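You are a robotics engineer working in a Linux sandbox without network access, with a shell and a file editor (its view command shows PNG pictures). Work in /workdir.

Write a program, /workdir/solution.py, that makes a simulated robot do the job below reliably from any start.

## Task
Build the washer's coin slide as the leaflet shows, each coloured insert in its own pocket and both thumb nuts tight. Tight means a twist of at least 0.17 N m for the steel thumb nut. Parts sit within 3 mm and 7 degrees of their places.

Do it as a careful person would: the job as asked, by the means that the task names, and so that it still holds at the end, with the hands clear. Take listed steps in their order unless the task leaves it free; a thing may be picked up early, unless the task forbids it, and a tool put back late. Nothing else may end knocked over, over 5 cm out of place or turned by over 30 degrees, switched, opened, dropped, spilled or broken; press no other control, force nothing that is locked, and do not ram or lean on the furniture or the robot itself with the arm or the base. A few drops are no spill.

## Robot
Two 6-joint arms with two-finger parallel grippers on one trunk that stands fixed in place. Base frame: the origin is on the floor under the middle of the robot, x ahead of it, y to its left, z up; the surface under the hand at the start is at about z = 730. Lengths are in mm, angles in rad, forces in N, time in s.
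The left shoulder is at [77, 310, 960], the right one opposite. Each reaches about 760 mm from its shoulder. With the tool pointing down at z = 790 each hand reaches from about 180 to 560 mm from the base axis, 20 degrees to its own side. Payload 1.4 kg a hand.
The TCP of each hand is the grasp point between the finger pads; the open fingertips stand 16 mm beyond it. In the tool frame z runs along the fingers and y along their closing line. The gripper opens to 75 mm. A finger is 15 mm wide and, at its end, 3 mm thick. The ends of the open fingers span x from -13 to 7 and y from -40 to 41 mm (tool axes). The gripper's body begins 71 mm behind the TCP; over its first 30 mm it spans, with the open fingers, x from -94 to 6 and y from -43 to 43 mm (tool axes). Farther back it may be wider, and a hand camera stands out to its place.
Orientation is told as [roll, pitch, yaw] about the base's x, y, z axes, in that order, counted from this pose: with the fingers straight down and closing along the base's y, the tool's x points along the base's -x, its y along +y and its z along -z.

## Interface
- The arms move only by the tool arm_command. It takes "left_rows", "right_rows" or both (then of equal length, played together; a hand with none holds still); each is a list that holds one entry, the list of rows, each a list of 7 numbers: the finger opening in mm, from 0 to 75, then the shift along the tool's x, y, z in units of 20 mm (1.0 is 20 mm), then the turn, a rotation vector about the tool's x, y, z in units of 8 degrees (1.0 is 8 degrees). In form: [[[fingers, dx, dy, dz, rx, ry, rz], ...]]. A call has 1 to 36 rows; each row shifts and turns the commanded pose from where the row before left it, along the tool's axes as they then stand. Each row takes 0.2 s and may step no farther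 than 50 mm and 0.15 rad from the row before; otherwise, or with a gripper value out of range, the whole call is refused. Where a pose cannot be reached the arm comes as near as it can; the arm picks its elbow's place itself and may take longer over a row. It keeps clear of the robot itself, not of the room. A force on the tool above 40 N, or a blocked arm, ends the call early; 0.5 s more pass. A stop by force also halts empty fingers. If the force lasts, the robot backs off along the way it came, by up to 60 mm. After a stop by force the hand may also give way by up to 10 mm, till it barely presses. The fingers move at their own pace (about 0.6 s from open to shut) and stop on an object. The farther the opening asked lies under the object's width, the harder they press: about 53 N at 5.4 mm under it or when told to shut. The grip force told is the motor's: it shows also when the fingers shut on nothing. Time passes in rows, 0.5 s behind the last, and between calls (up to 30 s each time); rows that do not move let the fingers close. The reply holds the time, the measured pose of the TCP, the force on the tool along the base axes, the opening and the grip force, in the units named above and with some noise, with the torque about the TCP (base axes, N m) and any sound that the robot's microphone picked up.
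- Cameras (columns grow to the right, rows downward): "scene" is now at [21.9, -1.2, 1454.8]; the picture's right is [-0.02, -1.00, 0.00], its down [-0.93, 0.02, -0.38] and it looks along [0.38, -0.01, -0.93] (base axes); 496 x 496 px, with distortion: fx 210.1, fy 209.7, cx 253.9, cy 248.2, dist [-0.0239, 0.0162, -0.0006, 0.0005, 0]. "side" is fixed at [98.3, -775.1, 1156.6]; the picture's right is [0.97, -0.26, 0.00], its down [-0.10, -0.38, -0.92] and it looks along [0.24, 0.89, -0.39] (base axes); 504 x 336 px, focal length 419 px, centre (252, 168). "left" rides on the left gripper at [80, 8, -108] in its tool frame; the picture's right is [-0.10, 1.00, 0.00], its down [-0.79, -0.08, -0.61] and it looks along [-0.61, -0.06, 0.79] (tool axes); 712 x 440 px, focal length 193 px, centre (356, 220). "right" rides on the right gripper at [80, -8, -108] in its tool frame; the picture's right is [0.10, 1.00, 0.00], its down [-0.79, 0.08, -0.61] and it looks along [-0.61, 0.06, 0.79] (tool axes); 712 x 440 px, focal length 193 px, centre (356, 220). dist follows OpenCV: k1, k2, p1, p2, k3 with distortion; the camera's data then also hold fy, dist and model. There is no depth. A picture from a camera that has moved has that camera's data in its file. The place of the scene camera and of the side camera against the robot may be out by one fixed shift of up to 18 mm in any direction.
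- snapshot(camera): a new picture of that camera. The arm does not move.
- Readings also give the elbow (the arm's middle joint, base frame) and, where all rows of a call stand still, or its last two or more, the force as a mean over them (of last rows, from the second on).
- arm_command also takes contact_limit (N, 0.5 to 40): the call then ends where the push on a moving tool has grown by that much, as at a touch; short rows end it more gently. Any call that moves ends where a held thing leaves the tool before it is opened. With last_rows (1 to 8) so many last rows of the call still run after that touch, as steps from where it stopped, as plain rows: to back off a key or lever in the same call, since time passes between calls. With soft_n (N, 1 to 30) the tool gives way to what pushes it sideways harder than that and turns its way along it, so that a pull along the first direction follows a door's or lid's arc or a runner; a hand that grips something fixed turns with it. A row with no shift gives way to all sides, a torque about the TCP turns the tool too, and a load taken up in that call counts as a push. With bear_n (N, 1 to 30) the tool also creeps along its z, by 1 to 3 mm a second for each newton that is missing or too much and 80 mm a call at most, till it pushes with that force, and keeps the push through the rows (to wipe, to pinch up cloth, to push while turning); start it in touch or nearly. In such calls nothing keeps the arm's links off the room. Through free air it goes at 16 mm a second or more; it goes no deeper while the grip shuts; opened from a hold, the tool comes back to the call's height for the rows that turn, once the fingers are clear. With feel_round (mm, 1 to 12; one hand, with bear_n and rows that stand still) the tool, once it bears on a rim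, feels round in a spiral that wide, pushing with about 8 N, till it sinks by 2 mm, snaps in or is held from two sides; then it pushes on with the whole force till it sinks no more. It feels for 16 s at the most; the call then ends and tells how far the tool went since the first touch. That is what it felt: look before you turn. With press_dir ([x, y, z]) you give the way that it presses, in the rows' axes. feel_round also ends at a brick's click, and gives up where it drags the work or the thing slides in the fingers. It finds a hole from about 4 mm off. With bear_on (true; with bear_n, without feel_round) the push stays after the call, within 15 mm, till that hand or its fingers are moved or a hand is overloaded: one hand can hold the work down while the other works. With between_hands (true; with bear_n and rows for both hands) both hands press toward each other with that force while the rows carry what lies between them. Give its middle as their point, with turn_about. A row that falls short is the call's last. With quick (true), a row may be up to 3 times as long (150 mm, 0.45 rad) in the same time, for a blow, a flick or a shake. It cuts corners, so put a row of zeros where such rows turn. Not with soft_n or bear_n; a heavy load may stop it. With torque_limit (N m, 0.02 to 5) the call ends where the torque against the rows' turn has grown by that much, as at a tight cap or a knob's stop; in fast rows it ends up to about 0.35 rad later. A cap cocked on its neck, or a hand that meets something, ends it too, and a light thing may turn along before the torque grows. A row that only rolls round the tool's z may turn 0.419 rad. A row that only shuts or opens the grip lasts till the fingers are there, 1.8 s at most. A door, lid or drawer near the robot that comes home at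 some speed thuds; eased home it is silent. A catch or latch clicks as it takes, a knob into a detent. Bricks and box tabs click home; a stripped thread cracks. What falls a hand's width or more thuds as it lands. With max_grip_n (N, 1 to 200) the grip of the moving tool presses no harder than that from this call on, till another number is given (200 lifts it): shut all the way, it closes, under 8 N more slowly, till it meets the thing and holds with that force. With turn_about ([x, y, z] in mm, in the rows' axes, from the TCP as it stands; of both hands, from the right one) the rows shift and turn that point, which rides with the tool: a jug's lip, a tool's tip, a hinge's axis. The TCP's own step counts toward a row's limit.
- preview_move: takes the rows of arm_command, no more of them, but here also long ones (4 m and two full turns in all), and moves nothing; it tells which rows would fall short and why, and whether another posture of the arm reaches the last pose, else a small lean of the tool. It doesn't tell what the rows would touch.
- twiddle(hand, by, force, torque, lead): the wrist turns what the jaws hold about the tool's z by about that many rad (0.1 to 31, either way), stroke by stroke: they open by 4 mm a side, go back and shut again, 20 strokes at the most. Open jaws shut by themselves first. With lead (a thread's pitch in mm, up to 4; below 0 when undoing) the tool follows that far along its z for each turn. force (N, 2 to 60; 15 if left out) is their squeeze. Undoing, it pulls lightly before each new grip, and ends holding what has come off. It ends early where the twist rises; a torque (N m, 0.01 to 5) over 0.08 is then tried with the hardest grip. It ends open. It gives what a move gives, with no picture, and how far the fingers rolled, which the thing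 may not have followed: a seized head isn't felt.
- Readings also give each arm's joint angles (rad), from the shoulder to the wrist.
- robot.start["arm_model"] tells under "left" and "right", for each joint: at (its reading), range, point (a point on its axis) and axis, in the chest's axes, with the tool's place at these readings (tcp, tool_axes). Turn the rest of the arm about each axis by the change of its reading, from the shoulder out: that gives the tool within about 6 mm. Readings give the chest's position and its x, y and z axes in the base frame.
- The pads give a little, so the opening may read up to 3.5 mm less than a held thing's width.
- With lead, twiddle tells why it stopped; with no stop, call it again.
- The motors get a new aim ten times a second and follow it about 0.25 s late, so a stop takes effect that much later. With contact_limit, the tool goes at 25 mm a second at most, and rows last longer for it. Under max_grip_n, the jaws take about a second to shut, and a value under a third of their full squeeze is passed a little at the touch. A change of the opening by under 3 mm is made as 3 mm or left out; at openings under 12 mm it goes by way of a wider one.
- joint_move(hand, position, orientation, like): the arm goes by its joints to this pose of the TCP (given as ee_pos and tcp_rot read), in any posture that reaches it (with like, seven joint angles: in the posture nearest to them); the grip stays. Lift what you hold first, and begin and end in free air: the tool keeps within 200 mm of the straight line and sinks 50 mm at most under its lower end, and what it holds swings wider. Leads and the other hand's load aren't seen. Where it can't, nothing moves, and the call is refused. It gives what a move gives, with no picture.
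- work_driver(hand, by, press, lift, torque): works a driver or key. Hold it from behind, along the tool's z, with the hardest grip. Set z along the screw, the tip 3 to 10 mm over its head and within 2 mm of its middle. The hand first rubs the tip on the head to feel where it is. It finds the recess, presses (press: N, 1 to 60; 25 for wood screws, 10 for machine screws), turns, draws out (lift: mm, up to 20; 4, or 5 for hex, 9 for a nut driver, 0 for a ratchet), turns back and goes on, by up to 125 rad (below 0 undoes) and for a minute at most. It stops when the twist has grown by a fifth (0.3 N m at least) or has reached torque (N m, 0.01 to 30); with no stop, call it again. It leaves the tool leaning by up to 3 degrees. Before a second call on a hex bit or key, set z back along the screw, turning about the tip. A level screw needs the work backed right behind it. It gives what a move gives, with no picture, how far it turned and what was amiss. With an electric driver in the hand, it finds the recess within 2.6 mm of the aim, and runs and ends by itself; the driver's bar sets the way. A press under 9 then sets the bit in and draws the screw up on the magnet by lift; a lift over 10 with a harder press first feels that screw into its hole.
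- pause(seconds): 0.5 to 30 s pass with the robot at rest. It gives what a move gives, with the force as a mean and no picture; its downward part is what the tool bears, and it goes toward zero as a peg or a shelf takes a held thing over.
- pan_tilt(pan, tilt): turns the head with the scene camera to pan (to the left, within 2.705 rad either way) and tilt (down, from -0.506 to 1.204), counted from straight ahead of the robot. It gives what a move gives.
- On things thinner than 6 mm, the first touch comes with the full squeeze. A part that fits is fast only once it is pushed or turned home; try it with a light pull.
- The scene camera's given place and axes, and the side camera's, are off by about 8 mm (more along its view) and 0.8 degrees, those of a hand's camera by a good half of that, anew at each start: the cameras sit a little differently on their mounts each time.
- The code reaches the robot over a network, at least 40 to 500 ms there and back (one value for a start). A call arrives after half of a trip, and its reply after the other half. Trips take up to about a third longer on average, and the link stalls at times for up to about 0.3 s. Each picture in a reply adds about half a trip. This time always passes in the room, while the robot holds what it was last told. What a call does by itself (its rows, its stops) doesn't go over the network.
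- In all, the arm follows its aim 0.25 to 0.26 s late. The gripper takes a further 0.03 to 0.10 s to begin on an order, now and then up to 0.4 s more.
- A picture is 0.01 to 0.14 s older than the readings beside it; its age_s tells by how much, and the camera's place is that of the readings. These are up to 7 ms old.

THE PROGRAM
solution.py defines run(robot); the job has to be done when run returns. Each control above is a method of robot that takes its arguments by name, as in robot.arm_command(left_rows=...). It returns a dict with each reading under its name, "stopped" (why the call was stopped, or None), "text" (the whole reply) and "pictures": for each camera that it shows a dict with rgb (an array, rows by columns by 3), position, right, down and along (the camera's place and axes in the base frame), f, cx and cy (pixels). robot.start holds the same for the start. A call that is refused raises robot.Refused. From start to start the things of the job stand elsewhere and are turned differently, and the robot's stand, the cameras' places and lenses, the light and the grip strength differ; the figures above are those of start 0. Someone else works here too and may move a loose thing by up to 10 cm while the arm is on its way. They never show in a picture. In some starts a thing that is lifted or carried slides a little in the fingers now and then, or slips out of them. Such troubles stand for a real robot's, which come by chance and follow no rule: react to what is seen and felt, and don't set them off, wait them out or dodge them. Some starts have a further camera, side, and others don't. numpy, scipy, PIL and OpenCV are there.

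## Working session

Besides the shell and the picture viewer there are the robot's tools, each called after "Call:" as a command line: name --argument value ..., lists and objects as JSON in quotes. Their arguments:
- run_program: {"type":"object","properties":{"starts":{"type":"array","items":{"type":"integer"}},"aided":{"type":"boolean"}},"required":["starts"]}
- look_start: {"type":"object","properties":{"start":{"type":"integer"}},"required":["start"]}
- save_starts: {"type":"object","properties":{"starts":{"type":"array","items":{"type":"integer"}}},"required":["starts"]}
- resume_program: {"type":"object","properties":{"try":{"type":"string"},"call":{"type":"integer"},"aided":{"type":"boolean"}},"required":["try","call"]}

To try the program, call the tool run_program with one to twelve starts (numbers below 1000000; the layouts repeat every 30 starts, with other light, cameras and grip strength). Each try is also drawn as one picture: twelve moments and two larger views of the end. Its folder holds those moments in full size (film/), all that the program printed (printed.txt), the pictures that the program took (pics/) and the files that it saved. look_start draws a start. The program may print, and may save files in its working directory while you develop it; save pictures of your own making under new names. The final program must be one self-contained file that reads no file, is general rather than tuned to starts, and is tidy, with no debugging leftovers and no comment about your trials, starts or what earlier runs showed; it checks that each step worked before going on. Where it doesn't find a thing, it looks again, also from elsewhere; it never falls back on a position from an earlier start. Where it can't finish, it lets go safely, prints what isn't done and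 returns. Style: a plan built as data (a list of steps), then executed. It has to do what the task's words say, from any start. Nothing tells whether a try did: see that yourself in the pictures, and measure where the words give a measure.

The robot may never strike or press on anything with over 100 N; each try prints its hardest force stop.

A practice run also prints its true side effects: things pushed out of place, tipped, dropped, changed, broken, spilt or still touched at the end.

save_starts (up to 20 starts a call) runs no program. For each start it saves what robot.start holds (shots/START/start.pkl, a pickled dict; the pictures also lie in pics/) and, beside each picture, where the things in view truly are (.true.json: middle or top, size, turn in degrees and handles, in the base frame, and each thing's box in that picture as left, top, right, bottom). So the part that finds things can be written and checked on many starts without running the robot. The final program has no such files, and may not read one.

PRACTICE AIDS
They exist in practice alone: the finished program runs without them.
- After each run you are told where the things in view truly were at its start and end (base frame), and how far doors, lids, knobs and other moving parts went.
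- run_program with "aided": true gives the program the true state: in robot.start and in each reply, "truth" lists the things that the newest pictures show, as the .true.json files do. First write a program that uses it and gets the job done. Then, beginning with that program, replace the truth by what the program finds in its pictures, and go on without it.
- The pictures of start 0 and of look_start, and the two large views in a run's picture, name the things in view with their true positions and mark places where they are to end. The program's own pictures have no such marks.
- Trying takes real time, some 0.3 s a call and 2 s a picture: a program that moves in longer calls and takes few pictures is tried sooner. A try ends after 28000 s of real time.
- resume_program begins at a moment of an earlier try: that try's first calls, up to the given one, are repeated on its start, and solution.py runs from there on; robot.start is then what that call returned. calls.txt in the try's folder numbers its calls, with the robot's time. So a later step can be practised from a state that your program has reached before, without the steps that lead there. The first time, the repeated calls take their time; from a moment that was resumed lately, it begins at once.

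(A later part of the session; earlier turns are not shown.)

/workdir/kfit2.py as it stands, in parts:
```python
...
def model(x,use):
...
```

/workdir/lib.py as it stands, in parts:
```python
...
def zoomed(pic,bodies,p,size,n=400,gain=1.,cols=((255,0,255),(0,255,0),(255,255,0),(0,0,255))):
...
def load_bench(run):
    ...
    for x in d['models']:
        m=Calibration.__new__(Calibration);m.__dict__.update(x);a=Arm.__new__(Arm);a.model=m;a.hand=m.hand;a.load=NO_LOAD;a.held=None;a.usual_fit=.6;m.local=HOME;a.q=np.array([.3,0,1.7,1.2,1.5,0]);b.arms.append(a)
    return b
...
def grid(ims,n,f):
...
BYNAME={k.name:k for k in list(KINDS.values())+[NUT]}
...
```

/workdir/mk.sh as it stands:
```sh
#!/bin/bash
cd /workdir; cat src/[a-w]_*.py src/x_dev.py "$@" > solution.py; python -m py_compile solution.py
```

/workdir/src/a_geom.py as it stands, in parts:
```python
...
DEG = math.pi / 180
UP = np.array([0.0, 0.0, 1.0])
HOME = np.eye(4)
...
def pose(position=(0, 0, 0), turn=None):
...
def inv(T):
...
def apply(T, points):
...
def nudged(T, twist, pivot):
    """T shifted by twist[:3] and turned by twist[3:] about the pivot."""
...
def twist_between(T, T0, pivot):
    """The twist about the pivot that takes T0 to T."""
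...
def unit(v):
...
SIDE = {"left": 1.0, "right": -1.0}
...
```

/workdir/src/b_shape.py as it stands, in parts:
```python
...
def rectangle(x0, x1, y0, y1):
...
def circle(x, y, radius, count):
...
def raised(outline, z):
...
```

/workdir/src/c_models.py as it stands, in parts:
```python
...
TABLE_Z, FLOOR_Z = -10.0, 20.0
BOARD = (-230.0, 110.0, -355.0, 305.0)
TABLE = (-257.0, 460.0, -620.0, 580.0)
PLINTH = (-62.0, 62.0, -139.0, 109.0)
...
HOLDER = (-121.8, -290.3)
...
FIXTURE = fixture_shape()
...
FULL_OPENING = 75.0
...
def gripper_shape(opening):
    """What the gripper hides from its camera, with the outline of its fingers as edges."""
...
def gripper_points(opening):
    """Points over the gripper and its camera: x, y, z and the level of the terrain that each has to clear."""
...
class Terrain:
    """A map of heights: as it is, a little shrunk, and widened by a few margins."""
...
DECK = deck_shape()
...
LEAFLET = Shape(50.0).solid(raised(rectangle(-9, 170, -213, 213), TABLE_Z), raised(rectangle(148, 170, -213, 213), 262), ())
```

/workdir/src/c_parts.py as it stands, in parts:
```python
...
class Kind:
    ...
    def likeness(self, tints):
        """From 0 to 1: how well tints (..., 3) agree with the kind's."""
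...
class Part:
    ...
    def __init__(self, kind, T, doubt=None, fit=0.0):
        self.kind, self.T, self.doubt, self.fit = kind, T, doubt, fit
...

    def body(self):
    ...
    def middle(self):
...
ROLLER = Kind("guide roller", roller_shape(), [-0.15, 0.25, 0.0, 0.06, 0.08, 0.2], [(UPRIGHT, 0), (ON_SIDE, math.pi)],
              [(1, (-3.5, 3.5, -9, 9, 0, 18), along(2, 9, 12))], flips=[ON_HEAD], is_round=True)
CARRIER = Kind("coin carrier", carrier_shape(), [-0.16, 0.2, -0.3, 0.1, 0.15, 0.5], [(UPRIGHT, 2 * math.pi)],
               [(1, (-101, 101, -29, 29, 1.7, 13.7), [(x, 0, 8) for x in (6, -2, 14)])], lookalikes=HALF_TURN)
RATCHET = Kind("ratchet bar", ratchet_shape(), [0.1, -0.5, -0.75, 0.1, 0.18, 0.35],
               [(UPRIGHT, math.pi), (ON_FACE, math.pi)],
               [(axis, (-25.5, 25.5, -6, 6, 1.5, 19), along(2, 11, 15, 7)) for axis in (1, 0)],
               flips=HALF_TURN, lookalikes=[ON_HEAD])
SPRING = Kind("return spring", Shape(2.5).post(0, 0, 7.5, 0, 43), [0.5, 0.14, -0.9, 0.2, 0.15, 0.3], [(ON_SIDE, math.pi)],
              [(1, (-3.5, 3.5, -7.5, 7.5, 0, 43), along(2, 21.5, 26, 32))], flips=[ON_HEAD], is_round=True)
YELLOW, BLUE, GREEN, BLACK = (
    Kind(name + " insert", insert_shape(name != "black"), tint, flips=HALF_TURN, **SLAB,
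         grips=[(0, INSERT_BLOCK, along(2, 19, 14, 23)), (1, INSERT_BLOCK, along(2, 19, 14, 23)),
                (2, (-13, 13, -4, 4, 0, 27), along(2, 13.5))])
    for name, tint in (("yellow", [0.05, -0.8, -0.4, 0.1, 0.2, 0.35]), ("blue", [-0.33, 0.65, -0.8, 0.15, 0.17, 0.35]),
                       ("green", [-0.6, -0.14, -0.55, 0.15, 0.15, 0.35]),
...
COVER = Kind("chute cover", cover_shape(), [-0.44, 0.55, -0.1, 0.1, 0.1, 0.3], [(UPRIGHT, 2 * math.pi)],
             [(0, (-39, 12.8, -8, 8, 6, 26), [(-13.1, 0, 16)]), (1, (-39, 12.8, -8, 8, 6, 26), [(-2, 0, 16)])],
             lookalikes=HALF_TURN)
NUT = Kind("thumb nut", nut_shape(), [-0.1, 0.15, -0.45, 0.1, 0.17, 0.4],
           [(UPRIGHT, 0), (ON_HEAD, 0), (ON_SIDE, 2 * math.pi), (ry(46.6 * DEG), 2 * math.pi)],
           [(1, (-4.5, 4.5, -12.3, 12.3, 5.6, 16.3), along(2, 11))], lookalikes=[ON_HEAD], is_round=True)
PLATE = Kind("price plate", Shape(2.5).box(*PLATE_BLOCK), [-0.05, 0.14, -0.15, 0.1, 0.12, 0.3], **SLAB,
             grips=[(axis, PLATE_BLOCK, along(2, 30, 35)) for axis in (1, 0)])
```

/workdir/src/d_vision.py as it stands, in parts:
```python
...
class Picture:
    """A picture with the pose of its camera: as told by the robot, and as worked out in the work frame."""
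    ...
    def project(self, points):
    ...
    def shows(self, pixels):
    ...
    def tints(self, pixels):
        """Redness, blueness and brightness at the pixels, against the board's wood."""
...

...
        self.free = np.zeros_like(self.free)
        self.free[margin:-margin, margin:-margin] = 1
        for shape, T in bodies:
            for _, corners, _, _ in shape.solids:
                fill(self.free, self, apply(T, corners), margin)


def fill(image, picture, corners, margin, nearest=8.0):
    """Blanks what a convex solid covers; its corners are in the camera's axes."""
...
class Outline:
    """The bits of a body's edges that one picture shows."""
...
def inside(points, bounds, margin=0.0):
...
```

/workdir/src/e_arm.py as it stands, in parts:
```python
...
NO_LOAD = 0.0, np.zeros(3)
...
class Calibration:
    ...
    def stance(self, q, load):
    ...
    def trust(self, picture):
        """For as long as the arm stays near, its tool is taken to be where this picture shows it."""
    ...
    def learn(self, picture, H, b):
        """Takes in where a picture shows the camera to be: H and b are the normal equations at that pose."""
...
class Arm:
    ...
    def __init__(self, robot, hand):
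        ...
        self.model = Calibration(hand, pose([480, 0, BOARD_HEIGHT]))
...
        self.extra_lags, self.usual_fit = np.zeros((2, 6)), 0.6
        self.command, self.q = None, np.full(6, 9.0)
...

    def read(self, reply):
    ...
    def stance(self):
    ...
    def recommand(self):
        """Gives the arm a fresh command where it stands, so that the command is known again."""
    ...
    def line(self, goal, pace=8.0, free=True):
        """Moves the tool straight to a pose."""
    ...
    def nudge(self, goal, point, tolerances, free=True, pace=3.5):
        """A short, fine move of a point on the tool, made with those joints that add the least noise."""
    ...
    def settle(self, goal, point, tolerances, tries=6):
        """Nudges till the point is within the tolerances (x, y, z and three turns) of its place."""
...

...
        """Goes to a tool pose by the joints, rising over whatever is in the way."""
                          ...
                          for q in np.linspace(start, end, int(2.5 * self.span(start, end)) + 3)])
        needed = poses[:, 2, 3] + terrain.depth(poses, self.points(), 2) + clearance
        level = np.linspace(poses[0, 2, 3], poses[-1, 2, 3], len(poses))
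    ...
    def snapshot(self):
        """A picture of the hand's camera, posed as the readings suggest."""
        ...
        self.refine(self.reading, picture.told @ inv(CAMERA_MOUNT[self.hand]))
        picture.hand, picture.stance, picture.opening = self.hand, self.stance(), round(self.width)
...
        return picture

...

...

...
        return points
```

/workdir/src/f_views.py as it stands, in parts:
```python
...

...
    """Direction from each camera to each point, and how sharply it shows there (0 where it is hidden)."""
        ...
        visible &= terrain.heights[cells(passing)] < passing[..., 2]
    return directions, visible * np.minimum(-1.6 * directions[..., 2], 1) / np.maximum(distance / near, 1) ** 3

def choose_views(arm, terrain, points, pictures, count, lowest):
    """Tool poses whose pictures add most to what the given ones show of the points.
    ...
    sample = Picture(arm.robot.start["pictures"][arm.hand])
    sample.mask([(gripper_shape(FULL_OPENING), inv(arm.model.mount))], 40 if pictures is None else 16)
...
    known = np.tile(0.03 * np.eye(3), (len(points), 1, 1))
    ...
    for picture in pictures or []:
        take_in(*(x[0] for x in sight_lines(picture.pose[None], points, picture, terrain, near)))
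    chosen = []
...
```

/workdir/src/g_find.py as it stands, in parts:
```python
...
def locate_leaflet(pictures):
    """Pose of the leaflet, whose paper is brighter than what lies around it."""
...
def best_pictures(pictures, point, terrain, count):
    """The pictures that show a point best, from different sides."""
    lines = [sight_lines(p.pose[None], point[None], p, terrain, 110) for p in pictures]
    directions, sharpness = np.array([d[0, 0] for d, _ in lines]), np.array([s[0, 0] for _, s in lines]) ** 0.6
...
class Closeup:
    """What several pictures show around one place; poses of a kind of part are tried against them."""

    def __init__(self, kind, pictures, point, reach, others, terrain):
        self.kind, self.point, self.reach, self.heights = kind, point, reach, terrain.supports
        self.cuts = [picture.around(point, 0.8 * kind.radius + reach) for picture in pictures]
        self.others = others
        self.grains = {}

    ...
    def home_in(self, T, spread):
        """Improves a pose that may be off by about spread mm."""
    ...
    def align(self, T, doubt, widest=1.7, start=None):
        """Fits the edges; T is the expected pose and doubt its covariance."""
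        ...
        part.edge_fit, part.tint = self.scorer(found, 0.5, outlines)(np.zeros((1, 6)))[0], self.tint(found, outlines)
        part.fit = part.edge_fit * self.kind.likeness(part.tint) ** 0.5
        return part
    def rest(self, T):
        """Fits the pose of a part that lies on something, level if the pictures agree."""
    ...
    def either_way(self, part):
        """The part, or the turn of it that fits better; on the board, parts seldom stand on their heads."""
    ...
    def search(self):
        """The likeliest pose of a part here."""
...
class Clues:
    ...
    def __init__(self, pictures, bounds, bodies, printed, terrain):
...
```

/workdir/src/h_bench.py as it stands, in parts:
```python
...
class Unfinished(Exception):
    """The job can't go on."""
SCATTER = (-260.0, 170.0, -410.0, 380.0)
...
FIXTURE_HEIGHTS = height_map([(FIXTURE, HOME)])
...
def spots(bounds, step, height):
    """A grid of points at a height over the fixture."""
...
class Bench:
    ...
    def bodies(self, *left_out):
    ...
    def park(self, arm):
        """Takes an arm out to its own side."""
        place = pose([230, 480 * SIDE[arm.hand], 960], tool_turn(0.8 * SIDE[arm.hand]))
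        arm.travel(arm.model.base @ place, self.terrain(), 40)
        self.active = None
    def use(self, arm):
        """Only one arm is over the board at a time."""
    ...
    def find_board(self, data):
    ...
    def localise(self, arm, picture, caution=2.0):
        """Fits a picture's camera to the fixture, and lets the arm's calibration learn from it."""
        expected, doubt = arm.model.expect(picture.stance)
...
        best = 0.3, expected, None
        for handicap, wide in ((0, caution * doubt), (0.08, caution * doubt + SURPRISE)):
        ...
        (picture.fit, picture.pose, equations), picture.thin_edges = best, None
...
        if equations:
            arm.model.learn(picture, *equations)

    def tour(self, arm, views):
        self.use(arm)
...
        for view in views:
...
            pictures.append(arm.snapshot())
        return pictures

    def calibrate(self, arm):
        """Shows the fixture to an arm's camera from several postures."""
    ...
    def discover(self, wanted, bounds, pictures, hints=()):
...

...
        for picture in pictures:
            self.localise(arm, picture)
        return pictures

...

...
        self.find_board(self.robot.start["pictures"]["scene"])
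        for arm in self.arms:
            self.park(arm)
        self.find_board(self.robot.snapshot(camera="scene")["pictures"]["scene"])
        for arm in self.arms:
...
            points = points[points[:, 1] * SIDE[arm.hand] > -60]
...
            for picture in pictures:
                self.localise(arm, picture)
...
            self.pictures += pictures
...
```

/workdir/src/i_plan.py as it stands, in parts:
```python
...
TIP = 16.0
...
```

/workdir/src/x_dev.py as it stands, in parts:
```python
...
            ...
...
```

```bash
cd /workdir && python - <<'E'
s=open('src/f_views.py').read()
s=s.replace('def sight_lines(cameras, points, sample, terrain):','def sight_lines(cameras, points, sample, terrain, near=170):')
s=s.replace('np.maximum(distance / 170, 1) ** 3','np.maximum(distance / near, 1) ** 3')
s=s.replace("    directions, sharpness = sight_lines(poses @ arm.model.mount, points, sample, terrain)","    near = min(170, lowest + 65)\n    directions, sharpness = sight_lines(poses @ arm.model.mount, points, sample, terrain, near)")
s=s.replace("sight_lines(picture.pose[None], points, picture, terrain)))","sight_lines(picture.pose[None], points, picture, terrain, near)))")
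open('src/f_views.py','w').write(s)
s=open('src/g_find.py').read()
s=s.replace("sight_lines(p.pose[None], point[None], p, terrain) for","sight_lines(p.pose[None], point[None], p, terrain, 110) for")
open('src/g_find.py','w').write(s)
s=open('src/d_vision.py').read()
s=s.replace('''    def mask(self, shape, T, margin):
        """Rules out the part of the picture that a shape, at T in the camera's axes, fills."""
        self.free = np.zeros_like(self.free)
        self.free[margin:-margin, margin:-margin] = 1
        for _, corners, _, _ in shape.solids:
            fill(self.free, self, apply(T, corners), margin)
''','''    def mask(self, bodies, margin):
        """Rules out the parts of the picture that bodies, posed in the camera's axes, fill."""
        self.free = np.zeros_like(self.free)
        self.free[margin:-margin, margin:-margin] = 1
        for shape, T in bodies:
            for _, corners, _, _ in shape.solids:
                fill(self.free, self, apply(T, corners), margin)
''')
open('src/d_vision.py','w').write(s)
s=open('src/f_views.py').read()
s=s.replace("sample.mask(gripper_shape(FULL_OPENING), inv(arm.model.mount), 40","sample.mask([(gripper_shape(FULL_OPENING), inv(arm.model.mount))], 40")
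open('src/f_views.py','w').write(s)

s=open('src/e_arm.py').read()
s=s.replace("        self.opening, self.load = FULL_OPENING, NO_LOAD\n","        self.opening, self.load, self.held = FULL_OPENING, NO_LOAD, None\n        self.wood = np.zeros(3)\n")
s=s.replace('''        picture.hand, picture.stance, picture.opening = self.hand, self.stance(), round(self.width)
        return picture
''','''        picture.hand, picture.stance, picture.opening = self.hand, self.stance(), round(self.width)
        picture.wood = self.wood
        return picture

    def grip(self, opening, **options):
        self.opening = opening
        self.read(self.robot.arm_command(**{self.hand + "_rows": [[[opening] + [0] * 6] * 2]}, **options))

    def carried(self):
        """The pose of the held part in the tool's axes."""
        return self.model.mount @ self.held.in_view

    def points(self):
        """Points over the gripper and what it holds, to be kept clear of things."""
        points = gripper_points(round(self.width if self.held else max(self.opening, self.width)))
        if self.held:
            load = apply(self.carried(), self.held.kind.points)
            points = np.vstack([points, np.c_[load, np.zeros(len(load))]])
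        return points
''')
s=s.replace("def travel(self, goal, terrain, points, clearance=15.0):","def travel(self, goal, terrain, clearance=15.0):").replace("terrain.depth(poses, points, 2)","terrain.depth(poses, self.points(), 2)")
open('src/e_arm.py','w').write(s)

s=open('src/h_bench.py').read()
s=s.replace("self.terrain(), gripper_points(FULL_OPENING), 40)","self.terrain(), 40)").replace("arm.travel(view, terrain, gripper_points(FULL_OPENING), 30)","arm.travel(view, terrain, 30)")
s=s.replace("        picture.mask(gripper_shape(picture.opening), inv(arm.model.mount), 4)\n","        gripper = [(gripper_shape(picture.opening), inv(arm.model.mount))]\n        picture.mask(gripper + ([(arm.held.kind.shape, arm.held.in_view)] if arm.held else []), 4)\n")
s=s.replace("        if equations:\n            arm.model.learn(picture, *equations)\n","        picture.mask(gripper, 2)\n        if equations:\n            arm.model.learn(picture, *equations)\n")
s=s.replace("        self.use(arm)\n        terrain, pictures = self.terrain(), []\n","        self.use(arm)\n        terrain, pictures, arm.opening = self.terrain(), [], FULL_OPENING\n")
a=s.index("    def explore(self):")
s=s[:a]+'''    def survey(self, arm, points, known, count, lowest):
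        """New pictures of the points, from places that add to the known pictures."""
        pictures = self.tour(arm, choose_views(arm, self.terrain(), points, known, count, lowest))
        for picture in pictures:
            self.localise(arm, picture)
        return pictures

    def balance_colours(self, arm, pictures):
        """Colours are judged against the board's wood, as the same camera shows it."""
        points = spots(BOARD, 12, 0)
        points = points[~inside(points, PLINTH, -10)]
        arm.wood += np.median(np.vstack([p.tints(p.project(points)[p.shows(p.project(points))]) for p in pictures]), 0)

    def explore(self, wanted):
        """Finds the board, calibrates the arms and looks for the parts."""
        self.find_board(self.robot.start["pictures"]["scene"])
        for arm in self.arms:
            self.park(arm)
        self.find_board(self.robot.snapshot(camera="scene")["pictures"]["scene"])
        for arm in self.arms:
            pictures, points = self.calibrate(arm), spots(SCATTER, 30, 12)
            points = points[points[:, 1] * SIDE[arm.hand] > -60]
            pictures += self.survey(arm, points, self.pictures + pictures, 7, 105)
            for picture in pictures:
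                self.localise(arm, picture)
            self.balance_colours(arm, pictures)
            self.pictures += pictures
        leaflet, deck = locate_leaflet(self.pictures), inv(self.arms[0].model.board)
        self.obstacles = [(LEAFLET, leaflet)]
        self.printed += [apply(leaflet, LEAFLET.solids[0][1]), apply(deck, DECK.solids[0][1]),
                         raised(rectangle(-600, TABLE[0], -900, 900), TABLE_Z)]
        return self.discover(wanted, SCATTER, self.pictures, [(PLATE, np.r_[HOLDER, 21])])
'''
s=s.replace("                    self.pictures += pictures\n                    return\n","                    return pictures\n")
open('src/h_bench.py','w').write(s)
s=open('src/c_parts.py').read()
s=s.replace("        self.resting, self.built_in = True, False\n","        self.resting, self.built_in, self.inspected, self.in_view = True, False, False, None\n")
open('src/c_parts.py','w').write(s)
s=open('lib.py').read()
s=s.replace("a.load=NO_LOAD;","a.load=NO_LOAD;a.held=None;")
open('lib.py','w').write(s)
E
cat > src/j_work.py <<'E'


# ---------------------------------------------------------------- handling parts

class Mishap(Exception):
    """A part is not where it was thought to be."""


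def doubts(turn, shifts, turns):
    """The covariance of a twist, given as spreads along the axes of a frame."""
    frame = np.kron(np.eye(2), turn)
    return frame @ np.diag(np.r_[shifts, turns] ** 2) @ frame.T


def between_pads(kind, T, grasp, tool):
    """The pose that a part at T takes as the fingers close on it."""
    normal = grasp[:3, 1]
    pivot = apply(T, kind.middle - normal * ((kind.middle - grasp[:3, 3]) @ normal))
    shift = tool[:3, 1] * ((tool[:3, 3] - pivot) @ tool[:3, 1])
    return nudged(T, np.r_[shift, np.cross(T[:3, :3] @ normal, tool[:3, 1])], pivot)


def note(*words):
    pass


class Builder(Bench):
    """Picks parts up and puts them down, with the hand's camera watching each stage."""

    def look(self, arm):
        picture = arm.snapshot()
        self.localise(arm, picture)
        arm.model.trust(picture)
        return picture

    def closeup(self, part, pictures, reach=14):
        return Closeup(part.kind, pictures, part.middle(), reach, self.bodies(part), self.terrain(part))

    def inspect(self, part):
        """Looks at a part from near by and from several sides."""
        point, kind = part.middle(), part.kind
        arm = self.arms[int(apply(self.arms[0].model.board, point)[1] < 0)]
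        points = point + np.array([[x, y, 4] for x, y in circle(0, 0, 0.6 * kind.radius, 4)])
        self.parts.remove(part)
        self.obstacles.append(part.body())
        pictures = self.survey(arm, points, [], 3, 20 + 0.8 * kind.radius + max(point[2], 10))
        self.obstacles.pop()
        closeup = self.closeup(part, pictures)
        found = max(closeup.rest(closeup.home_in(part.T, 2.0)), closeup.search(), key=lambda p: p.fit)
        found = closeup.either_way(found)
        note("inspect", kind.name, part.fit, found.fit, found.middle() - part.middle(), part.T[2, :3], found.T[2, :3], pictures, found)
        if found.fit < 0.17:
            raise Mishap
        found.inspected = True
        self.parts.append(found)
        return found

    def refit(self, part, picture, spread):
        """Brings a resting part's pose in line with a new picture."""
        closeup = self.closeup(part, [picture])
        doubt = part.doubt + doubts(np.eye(3), [spread, spread, 0.3 * spread], np.array([0.2, 0.2, 0.7]) * spread / part.kind.radius)
        found = closeup.align(part.T, doubt, 1.7 * spread)
        note("refit", part.kind.name, found.fit, found.middle() - part.middle(), [picture], found)
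        if found.fit < 0.15:
            raise Mishap
        part.T, part.doubt = found.T, found.doubt

    def pick(self, part, move):
        arm, kind, gap = move.arm, part.kind, move.gaps[0]
        self.use(arm)
        arm.opening = min(move.width + 2 * gap, FULL_OPENING)
        terrain, tool = self.terrain(), part.T @ move.grasp
        rise = max(terrain.depth(tool[None], gripper_points(round(arm.opening)), 2)[0], 0) + 7
        arm.travel(pose((rise + 8) * UP) @ tool, terrain, 7)
        across = np.abs(tool[:3, 1])
        tolerances = np.r_[1.3 + across[:2] * (gap - NARROW_GAP) / 4, 2.5, 0.03, 0.03, 0.03]
        self.refit(part, self.look(arm), 1.5)
        note("over", arm.miss(pose((rise + 8) * UP) @ part.T @ move.grasp, TIP * UP))
        arm.line(pose(rise * UP) @ part.T @ move.grasp)
        arm.settle(pose(rise * UP) @ part.T @ move.grasp, TIP * UP, tolerances, 3)
        arm.line(pose(UP) @ part.T @ move.grasp, 6.0)
        tolerances[2] = 1.3
        for _ in range(4):
            self.refit(part, self.look(arm), 0.7)
            note("at", arm.miss(part.T @ move.grasp, TIP * UP))
            if np.abs(arm.miss(part.T @ move.grasp, TIP * UP) / tolerances).max() < 1.3:
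                break
            arm.settle(part.T @ move.grasp, TIP * UP, tolerances, 2)
        arm.grip(0, max_grip_n=30)
        note("width", arm.width, move.width, arm.reply[arm.hand + "_grip_force"])
        if not -4.5 < arm.width - move.width < 2:
            raise Mishap
        part.resting, arm.held = False, part
        part.in_view = inv(arm.tool() @ arm.model.mount) @ between_pads(kind, part.T, move.grasp, arm.tool())
        picture = self.look(arm)
        part.T = between_pads(kind, part.T, move.grasp, arm.tool())
        level = np.array([UP, arm.tool()[:3, 1], np.cross(UP, arm.tool()[:3, 1])]).T
        found = self.closeup(part, [picture]).align(part.T, doubts(level, [0.3, 0.4, 1.2], [0.006, 0.02, 0.006]))
        note("closed", found.fit, (found.middle() - part.middle()) @ level, twist_between(found.T, part.T, part.middle())[3:] @ level, [picture], found)
        part.in_view = inv(picture.pose) @ found.T
        arm.load = kind.weight, apply(arm.carried(), kind.middle)
        arm.line(pose((rise + 12) * UP) @ arm.tool(), 9.0, False)

    def check_hold(self, arm, picture):
        """Sees whether the held part still sits in the fingers as it did."""
        part, axes = arm.held, arm.tool()[:3, :3]
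        part.T = picture.pose @ part.in_view
        closeup = self.closeup(part, [picture])
        steady = closeup.align(part.T, doubts(axes, [0.15, 0.1, 0.15], [0.002, 0.004, 0.002]), 1.2)
        loose = closeup.align(part.T, doubts(axes, [2, 0.3, 2], [0.006, 0.08, 0.006]), 2.4)
        note("hold", steady.fit, loose.fit, (steady.middle() - part.middle()) @ axes, (loose.middle() - part.middle()) @ axes, twist_between(loose.T, part.T, part.middle())[3:] @ axes, [picture], steady)
        if loose.fit > 1.25 * steady.fit + 0.03:
            part.T, part.in_view = loose.T, inv(picture.pose) @ loose.T

    def put(self, part, move, step):
        arm, kind = move.arm, part.kind
        terrain = self.terrain()
        seat, entry = (move.target, 0.0)
        if move.final:
            seat = pose((step.goal[2, 3] + (step.goal[:3, :3] @ kind.middle)[2] - apply(move.target, kind.middle)[2]) * UP) @ move.target
            entry = step.entry
        depth = move.target[2, 3] - seat[2, 3]
        lowest = kind.middle + seat[2, :3] * (apply(seat, kind.points)[:, 2].min() - apply(seat, kind.middle)[2])

        def tool(height):
            return pose(height * UP) @ seat @ inv(arm.carried())

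        def miss(height):
            return arm.miss(tool(height), apply(arm.carried(), lowest))

        arm.travel(tool(entry + 25), terrain, 7)
        self.check_hold(arm, self.look(arm))
        note("arrive", miss(entry + 25))
        arm.line(tool(entry + 6), 6.0)
        tolerances = np.array([0.5, 0.5, 1.5, 0.02, 0.02, 0.02]) * (1 if move.final else 3)
        for attempt in range(8):
            for _ in range(5):
                self.check_hold(arm, self.look(arm))
                note("hover", miss(entry + 4))
                if np.abs(miss(entry + 4) / tolerances).max() < 1.3:
                    break
                arm.settle(tool(entry + 4), apply(arm.carried(), lowest), tolerances, 3)
            arm.nudge(tool(max(entry - 7, depth - 1.5)), apply(arm.carried(), lowest), tolerances, False)
            self.check_hold(arm, self.look(arm))
            note("down", miss(entry))
            if miss(entry)[2] > min(3, entry - depth - 1):
                break
            arm.nudge(tool(entry + 4), apply(arm.carried(), lowest), tolerances, False)
        if entry - 7 > depth:
            arm.line(tool(depth - 1), 5.0, False)
            self.check_hold(arm, self.look(arm))
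            note("seated", miss(depth))
        arm.grip(min(move.width + 2 * move.gaps[1], FULL_OPENING))
        arm.held, arm.load, part.resting, part.T = None, NO_LOAD, True, seat
        part.doubt = doubts(np.eye(3), [1, 1, 1], [0.02] * 3)
        arm.line(pose((entry - depth + 30) * UP) @ arm.tool(), 8.0, False)
        self.refit(part, self.look(arm), 1.0)
        note("placed", twist_between(part.T, seat, part.middle()))

    def carry_out(self, step):
        for _ in range(6):
            loose = [part for part in self.parts if part.kind is step.kind and not part.built_in]
            part = min(loose, key=lambda p: -abs(p.T[2, 2]) - p.fit)
            if not part.inspected and (part.fit < 0.33 or part.T[2, 2] < 0.99):
                part = self.inspect(part)
            move = plan_move(part, step.goals(), self.arms, self.terrain(part))
            if move is None:
                raise Unfinished("no way to take the " + step.kind.name)
            note("MOVE", part.kind.name, move.arm.hand, part.middle(), move.final, move.cost, move.width, (part.T @ move.grasp)[2, :3], (move.target @ move.grasp)[2, :3])
            self.use(move.arm)
            move.arm.recommand()
            self.pick(part, move)
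            self.put(part, move, step)
            if move.final:
                part.built_in = True
                return
E
cat >> src/x_dev.py <<'E'
NOTES=[];TILES=[];SPY=[]
def _zoomed(pic,bodies,p,size,n=200):
    T=pic.pose;d=np.array(p,float)-T[:3,3];D=np.linalg.norm(d);d/=D;r=unit(np.cross(d,[0,0,1.]));dn=np.cross(d,r)
    g=(np.arange(n)-n/2+.5)/n*size;X=T[:3,3]+D*d+g[None,:,None]*r+g[:,None,None]*dn
    im=np.ascontiguousarray(pick(pic.rgb,pic.project(X),cv2.INTER_CUBIC)[...,::-1])
    for k,(s,F) in enumerate(bodies):
        Y=apply(F,Outline(pic,s,F,[b for j,b in enumerate(bodies) if j!=k]).rows[:,:3])-T[:3,3]
        for a,b in np.c_[Y@r,Y@dn]/np.maximum(Y@d,1)[:,None]*D/size*n+n/2-.5:
            if 0<a<n and 0<b<n: cv2.circle(im,(int(a*8),int(b*8)),6,((255,0,255),(0,255,0))[k],-1,cv2.LINE_AA,3)
    return im
def _fmt(x):
    if isinstance(x,np.ndarray) and x.shape==(6,): return '[%.1f %.1f %.1f|%.1f %.1f %.1f]'%(*x[:3],*x[3:]/DEG)
    if isinstance(x,np.ndarray): return '['+' '.join(('%.2f' if np.abs(x).max()<9 else '%.0f')%v for v in x.ravel())+']'
    if isinstance(x,(float,np.floating)): return '%.2f'%x
    return str(x)
def note(*w):
    w=list(w);extra=''
    if isinstance(w[-1],Part):
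        part=w.pop();pics=w.pop()
        for p in pics:
            im=_zoomed(p,[part.body(),(FIXTURE,HOME)],part.middle(),part.kind.radius*2.2+30)
            cv2.putText(im,'%d %s'%(p.number,w[0]),(3,13),0,.45,(0,0,0),3);cv2.putText(im,'%d %s'%(p.number,w[0]),(3,13),0,.45,(0,255,255),1)
            TILES.append((p.number,w[0],im));extra+=' #%d(%.2f)'%(p.number,getattr(p,'fit',0))
            SEEN.append((w[0],p,part.kind.name,part.T.copy()))
    NOTES.append('%d '%len(SPY[0].calls)+' '.join(_fmt(x) for x in w)+extra)
SEEN=[]
def dump(b):
    open('notes.txt','w').write('\n'.join(NOTES)+'\n')
    pics={p.number:p for _,p,_,_ in SEEN};pics.update({p.number:p for p in b.pictures})
    for p in pics.values(): p.__dict__.pop('hues',None);p.thin_edges=None
    def slim(p):
        d=dict(p.__dict__);d['rgb']=cv2.imencode('.png',p.rgb)[1];d['free']=cv2.imencode('.png',p.free)[1];return d
    pickle.dump(dict(tiles=TILES,moves=MOVES,models=[a.model.__dict__ for a in b.arms],seen=[(w,p.number,k,T) for w,p,k,T in SEEN],pics={n:slim(p) for n,p in pics.items()},survey=[p.number for p in b.pictures],
        parts=[(p.kind.name,p.T,p.fit,p.built_in) for p in b.parts],obstacles=[T for _,T in b.obstacles],printed=b.printed,calls=[(n,r) for n,_,r,_ in SPY[0].calls]),open('log.pkl','wb'))
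E
cat > exp_a.py <<'E'

WANT=[COVER,CARRIER,PLATE,BLUE,GREEN,SPRING,SPRING,YELLOW,YELLOW,RATCHET,BLACK,BLACK]+[ROLLER]*4+[NUT,NUT]
def run(robot):
    import traceback
    robot=Spy(robot);SPY.append(robot);t0=time.process_time();t1=time.time()
    b=Builder(robot)
    try:
        note('missing',[k.name for k in b.explore(WANT)])
        for step in PLAN[:4]: b.carry_out(step)
        b.park(b.active)
    except Exception: note(traceback.format_exc()[-600:]);print(NOTES[-1])
    dump(b)
    print('cpu',round(time.process_time()-t0),'real',round(time.time()-t1))
E
cat > tiles.py <<'E'
import sys,pickle,cv2,numpy as np
# tiles.py RUN first last [words]
d=pickle.load(open(f'/workdir/runs/{sys.argv[1]}/log.pkl','rb'));a,b=map(int,sys.argv[2:4]);w=sys.argv[4:]
ims=[im for n,k,im in d['tiles'] if a<=n<=b and (not w or k in w)][:40];n=8
g=np.zeros((200*((len(ims)+n-1)//n),200*min(n,len(ims)),3),'u1')
for k,i in enumerate(ims): g[k//n*200:k//n*200+200,k%n*200:k%n*200+200]=i
cv2.imwrite('/workdir/v/a.png',g)
E
./mk.sh exp_a.py
```

```text
(no output)
```

Call:
run_program --starts '[2,6]'

```text
start 2: the program ran to its end; ended at 172 s after 62 calls; force stops 0; side effects: none; picture: runs/018_start2/film.png
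truly, at the start (base frame, mm): coin carrier middle [293.0, -71.0, 765.0], turned 84.0 degrees; guide roller middle [565.0, 207.0, 749.0], turned -70.0 degrees; guide roller middle [470.0, 143.0, 749.0], turned -52.0 degrees; guide roller middle [542.0, 253.0, 749.0], turned 51.0 degrees; guide roller middle [502.0, 276.0, 749.0], turned -141.0 degrees; return spring middle [415.0, 270.0, 748.0], turned 81.0 degrees; return spring middle [502.0, 203.0, 748.0], turned 26.0 degrees; ratchet bar middle [476.0, -275.0, 750.0], turned -14.0 degrees; yellow coin insert middle [542.0, -292.0, 753.0], turned 65.0 degrees; black blank insert middle [561.0, -50.0, 753.0], turned -169.0 degrees; blue coin insert middle [229.0, -291.0, 753.0], turned -166.0 degrees; green coin insert middle [546.0, -198.0, 753.0], turned 15.0 degrees; black blank insert middle [247.0, -334.0, 753.0], turned -85.0 degrees; yellow coin insert middle [363.0, -340.0, 753.0], turned -132.0 degrees; chute cover middle [302.0, 164.0, 761.0], turned 108.0 degrees; price plate middle [335.0, -308.0, 761.0], turned -90.0 degrees
truly, at the end (base frame, mm): coin carrier middle [293.0, -71.0, 765.0], turned 84.0 degrees; guide roller middle [565.0, 207.0, 749.0], turned -70.0 degrees; guide roller middle [470.0, 143.0, 749.0], turned -52.0 degrees; guide roller middle [542.0, 253.0, 749.0], turned 51.0 degrees; guide roller middle [502.0, 276.0, 749.0], turned -141.0 degrees; return spring middle [415.0, 270.0, 748.0], turned 81.0 degrees; return spring middle [542.0, 116.0, 748.0], turned 141.0 degrees; ratchet bar middle [476.0, -275.0, 750.0], turned -14.0 degrees; yellow coin insert middle [542.0, -292.0, 753.0], turned 65.0 degrees; black blank insert middle [561.0, -50.0, 753.0], turned -169.0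 degrees; blue coin insert middle [229.0, -291.0, 753.0], turned -166.0 degrees; green coin insert middle [546.0, -198.0, 753.0], turned 15.0 degrees; black blank insert middle [247.0, -334.0, 753.0], turned -85.0 degrees; yellow coin insert middle [363.0, -340.0, 753.0], turned -132.0 degrees; chute cover middle [302.0, 164.0, 761.0], turned 108.0 degrees; price plate middle [335.0, -308.0, 761.0], turned -90.0 degrees
62 Traceback (most recent call last):
  File "solution.py", line 1953, in run
    for step in PLAN[:4]: b.carry_out(step)
                          ~~~~~~~~~~~^^^^^^
  File "solution.py", line 1858, in carry_out
    self.pick(part, move)
    ~~~~~~~~~^^^^^^^^^^^^
  File "solution.py", line 1770, in pick
    self.refit(part, self.look(arm), 0.7)
    ~~~~~~~~~~^^^^^^^^^^^^^^^^^^^^^^^^^^^
  File "solution.py", line 1751, in refit
    raise Mishap
<run_path>.Mishap

cpu 61 real 176

start 6: the program ran to its end; ended at 191 s after 63 calls; force stops 0; side effects: none; picture: runs/018_start6/film.png
truly, at the start (base frame, mm): coin carrier middle [402.0, -22.0, 765.0], turned -86.0 degrees; guide roller middle [639.0, 238.0, 749.0], turned -180.0 degrees; guide roller middle [667.0, -53.0, 749.0], turned -178.0 degrees; guide roller middle [465.0, 300.0, 749.0], turned 95.0 degrees; guide roller middle [620.0, 318.0, 749.0], turned 49.0 degrees; return spring middle [646.0, 153.0, 748.0], turned -77.0 degrees; return spring middle [577.0, 209.0, 748.0], turned 64.0 degrees; ratchet bar middle [469.0, -122.0, 750.0], turned 115.0 degrees; yellow coin insert middle [421.0, -228.0, 753.0], turned 9.0 degrees; black blank insert middle [537.0, -226.0, 753.0], turned -165.0 degrees; blue coin insert middle [651.0, -274.0, 753.0], turned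 37.0 degrees; green coin insert middle [331.0, -228.0, 743.0], turned 121.0 degrees; black blank insert middle [490.0, -299.0, 753.0], turned -22.0 degrees; yellow coin insert middle [662.0, -140.0, 753.0], turned 4.0 degrees; chute cover middle [381.0, 174.0, 761.0], turned 43.0 degrees; price plate middle [454.0, -279.0, 761.0], turned -86.0 degrees
truly, at the end (base frame, mm): coin carrier middle [402.0, -22.0, 765.0], turned -86.0 degrees; guide roller middle [639.0, 238.0, 749.0], turned -180.0 degrees; guide roller middle [667.0, -53.0, 749.0], turned -178.0 degrees; guide roller middle [465.0, 300.0, 749.0], turned 95.0 degrees; guide roller middle [620.0, 318.0, 749.0], turned 49.0 degrees; return spring middle [646.0, 153.0, 748.0], turned -77.0 degrees; return spring middle [577.0, 209.0, 748.0], turned 64.0 degrees; ratchet bar middle [469.0, -122.0, 750.0], turned 115.0 degrees; yellow coin insert middle [421.0, -228.0, 753.0], turned 9.0 degrees; black blank insert middle [537.0, -226.0, 753.0], turned -165.0 degrees; blue coin insert middle [651.0, -274.0, 753.0], turned 37.0 degrees; green coin insert middle [331.0, -228.0, 743.0], turned 121.0 degrees; black blank insert middle [490.0, -299.0, 753.0], turned -22.0 degrees; yellow coin insert middle [662.0, -140.0, 753.0], turned 4.0 degrees; chute cover middle [381.0, 174.0, 761.0], turned 43.0 degrees; price plate middle [454.0, -279.0, 761.0], turned -86.0 degrees
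63 Traceback (most recent call last):
  File "solution.py", line 1953, in run
    for step in PLAN[:4]: b.carry_out(step)
                          ~~~~~~~~~~~^^^^^^
  File "solution.py", line 1858, in carry_out
    self.pick(part, move)
    ~~~~~~~~~^^^^^^^^^^^^
  File "solution.py", line 1770, in pick
    self.refit(part, self.look(arm), 0.7)
    ~~~~~~~~~~^^^^^^^^^^^^^^^^^^^^^^^^^^^
  File "solution.py", line 1751, in refit
    raise Mishap
<run_path>.Mishap

cpu 61 real 184
```

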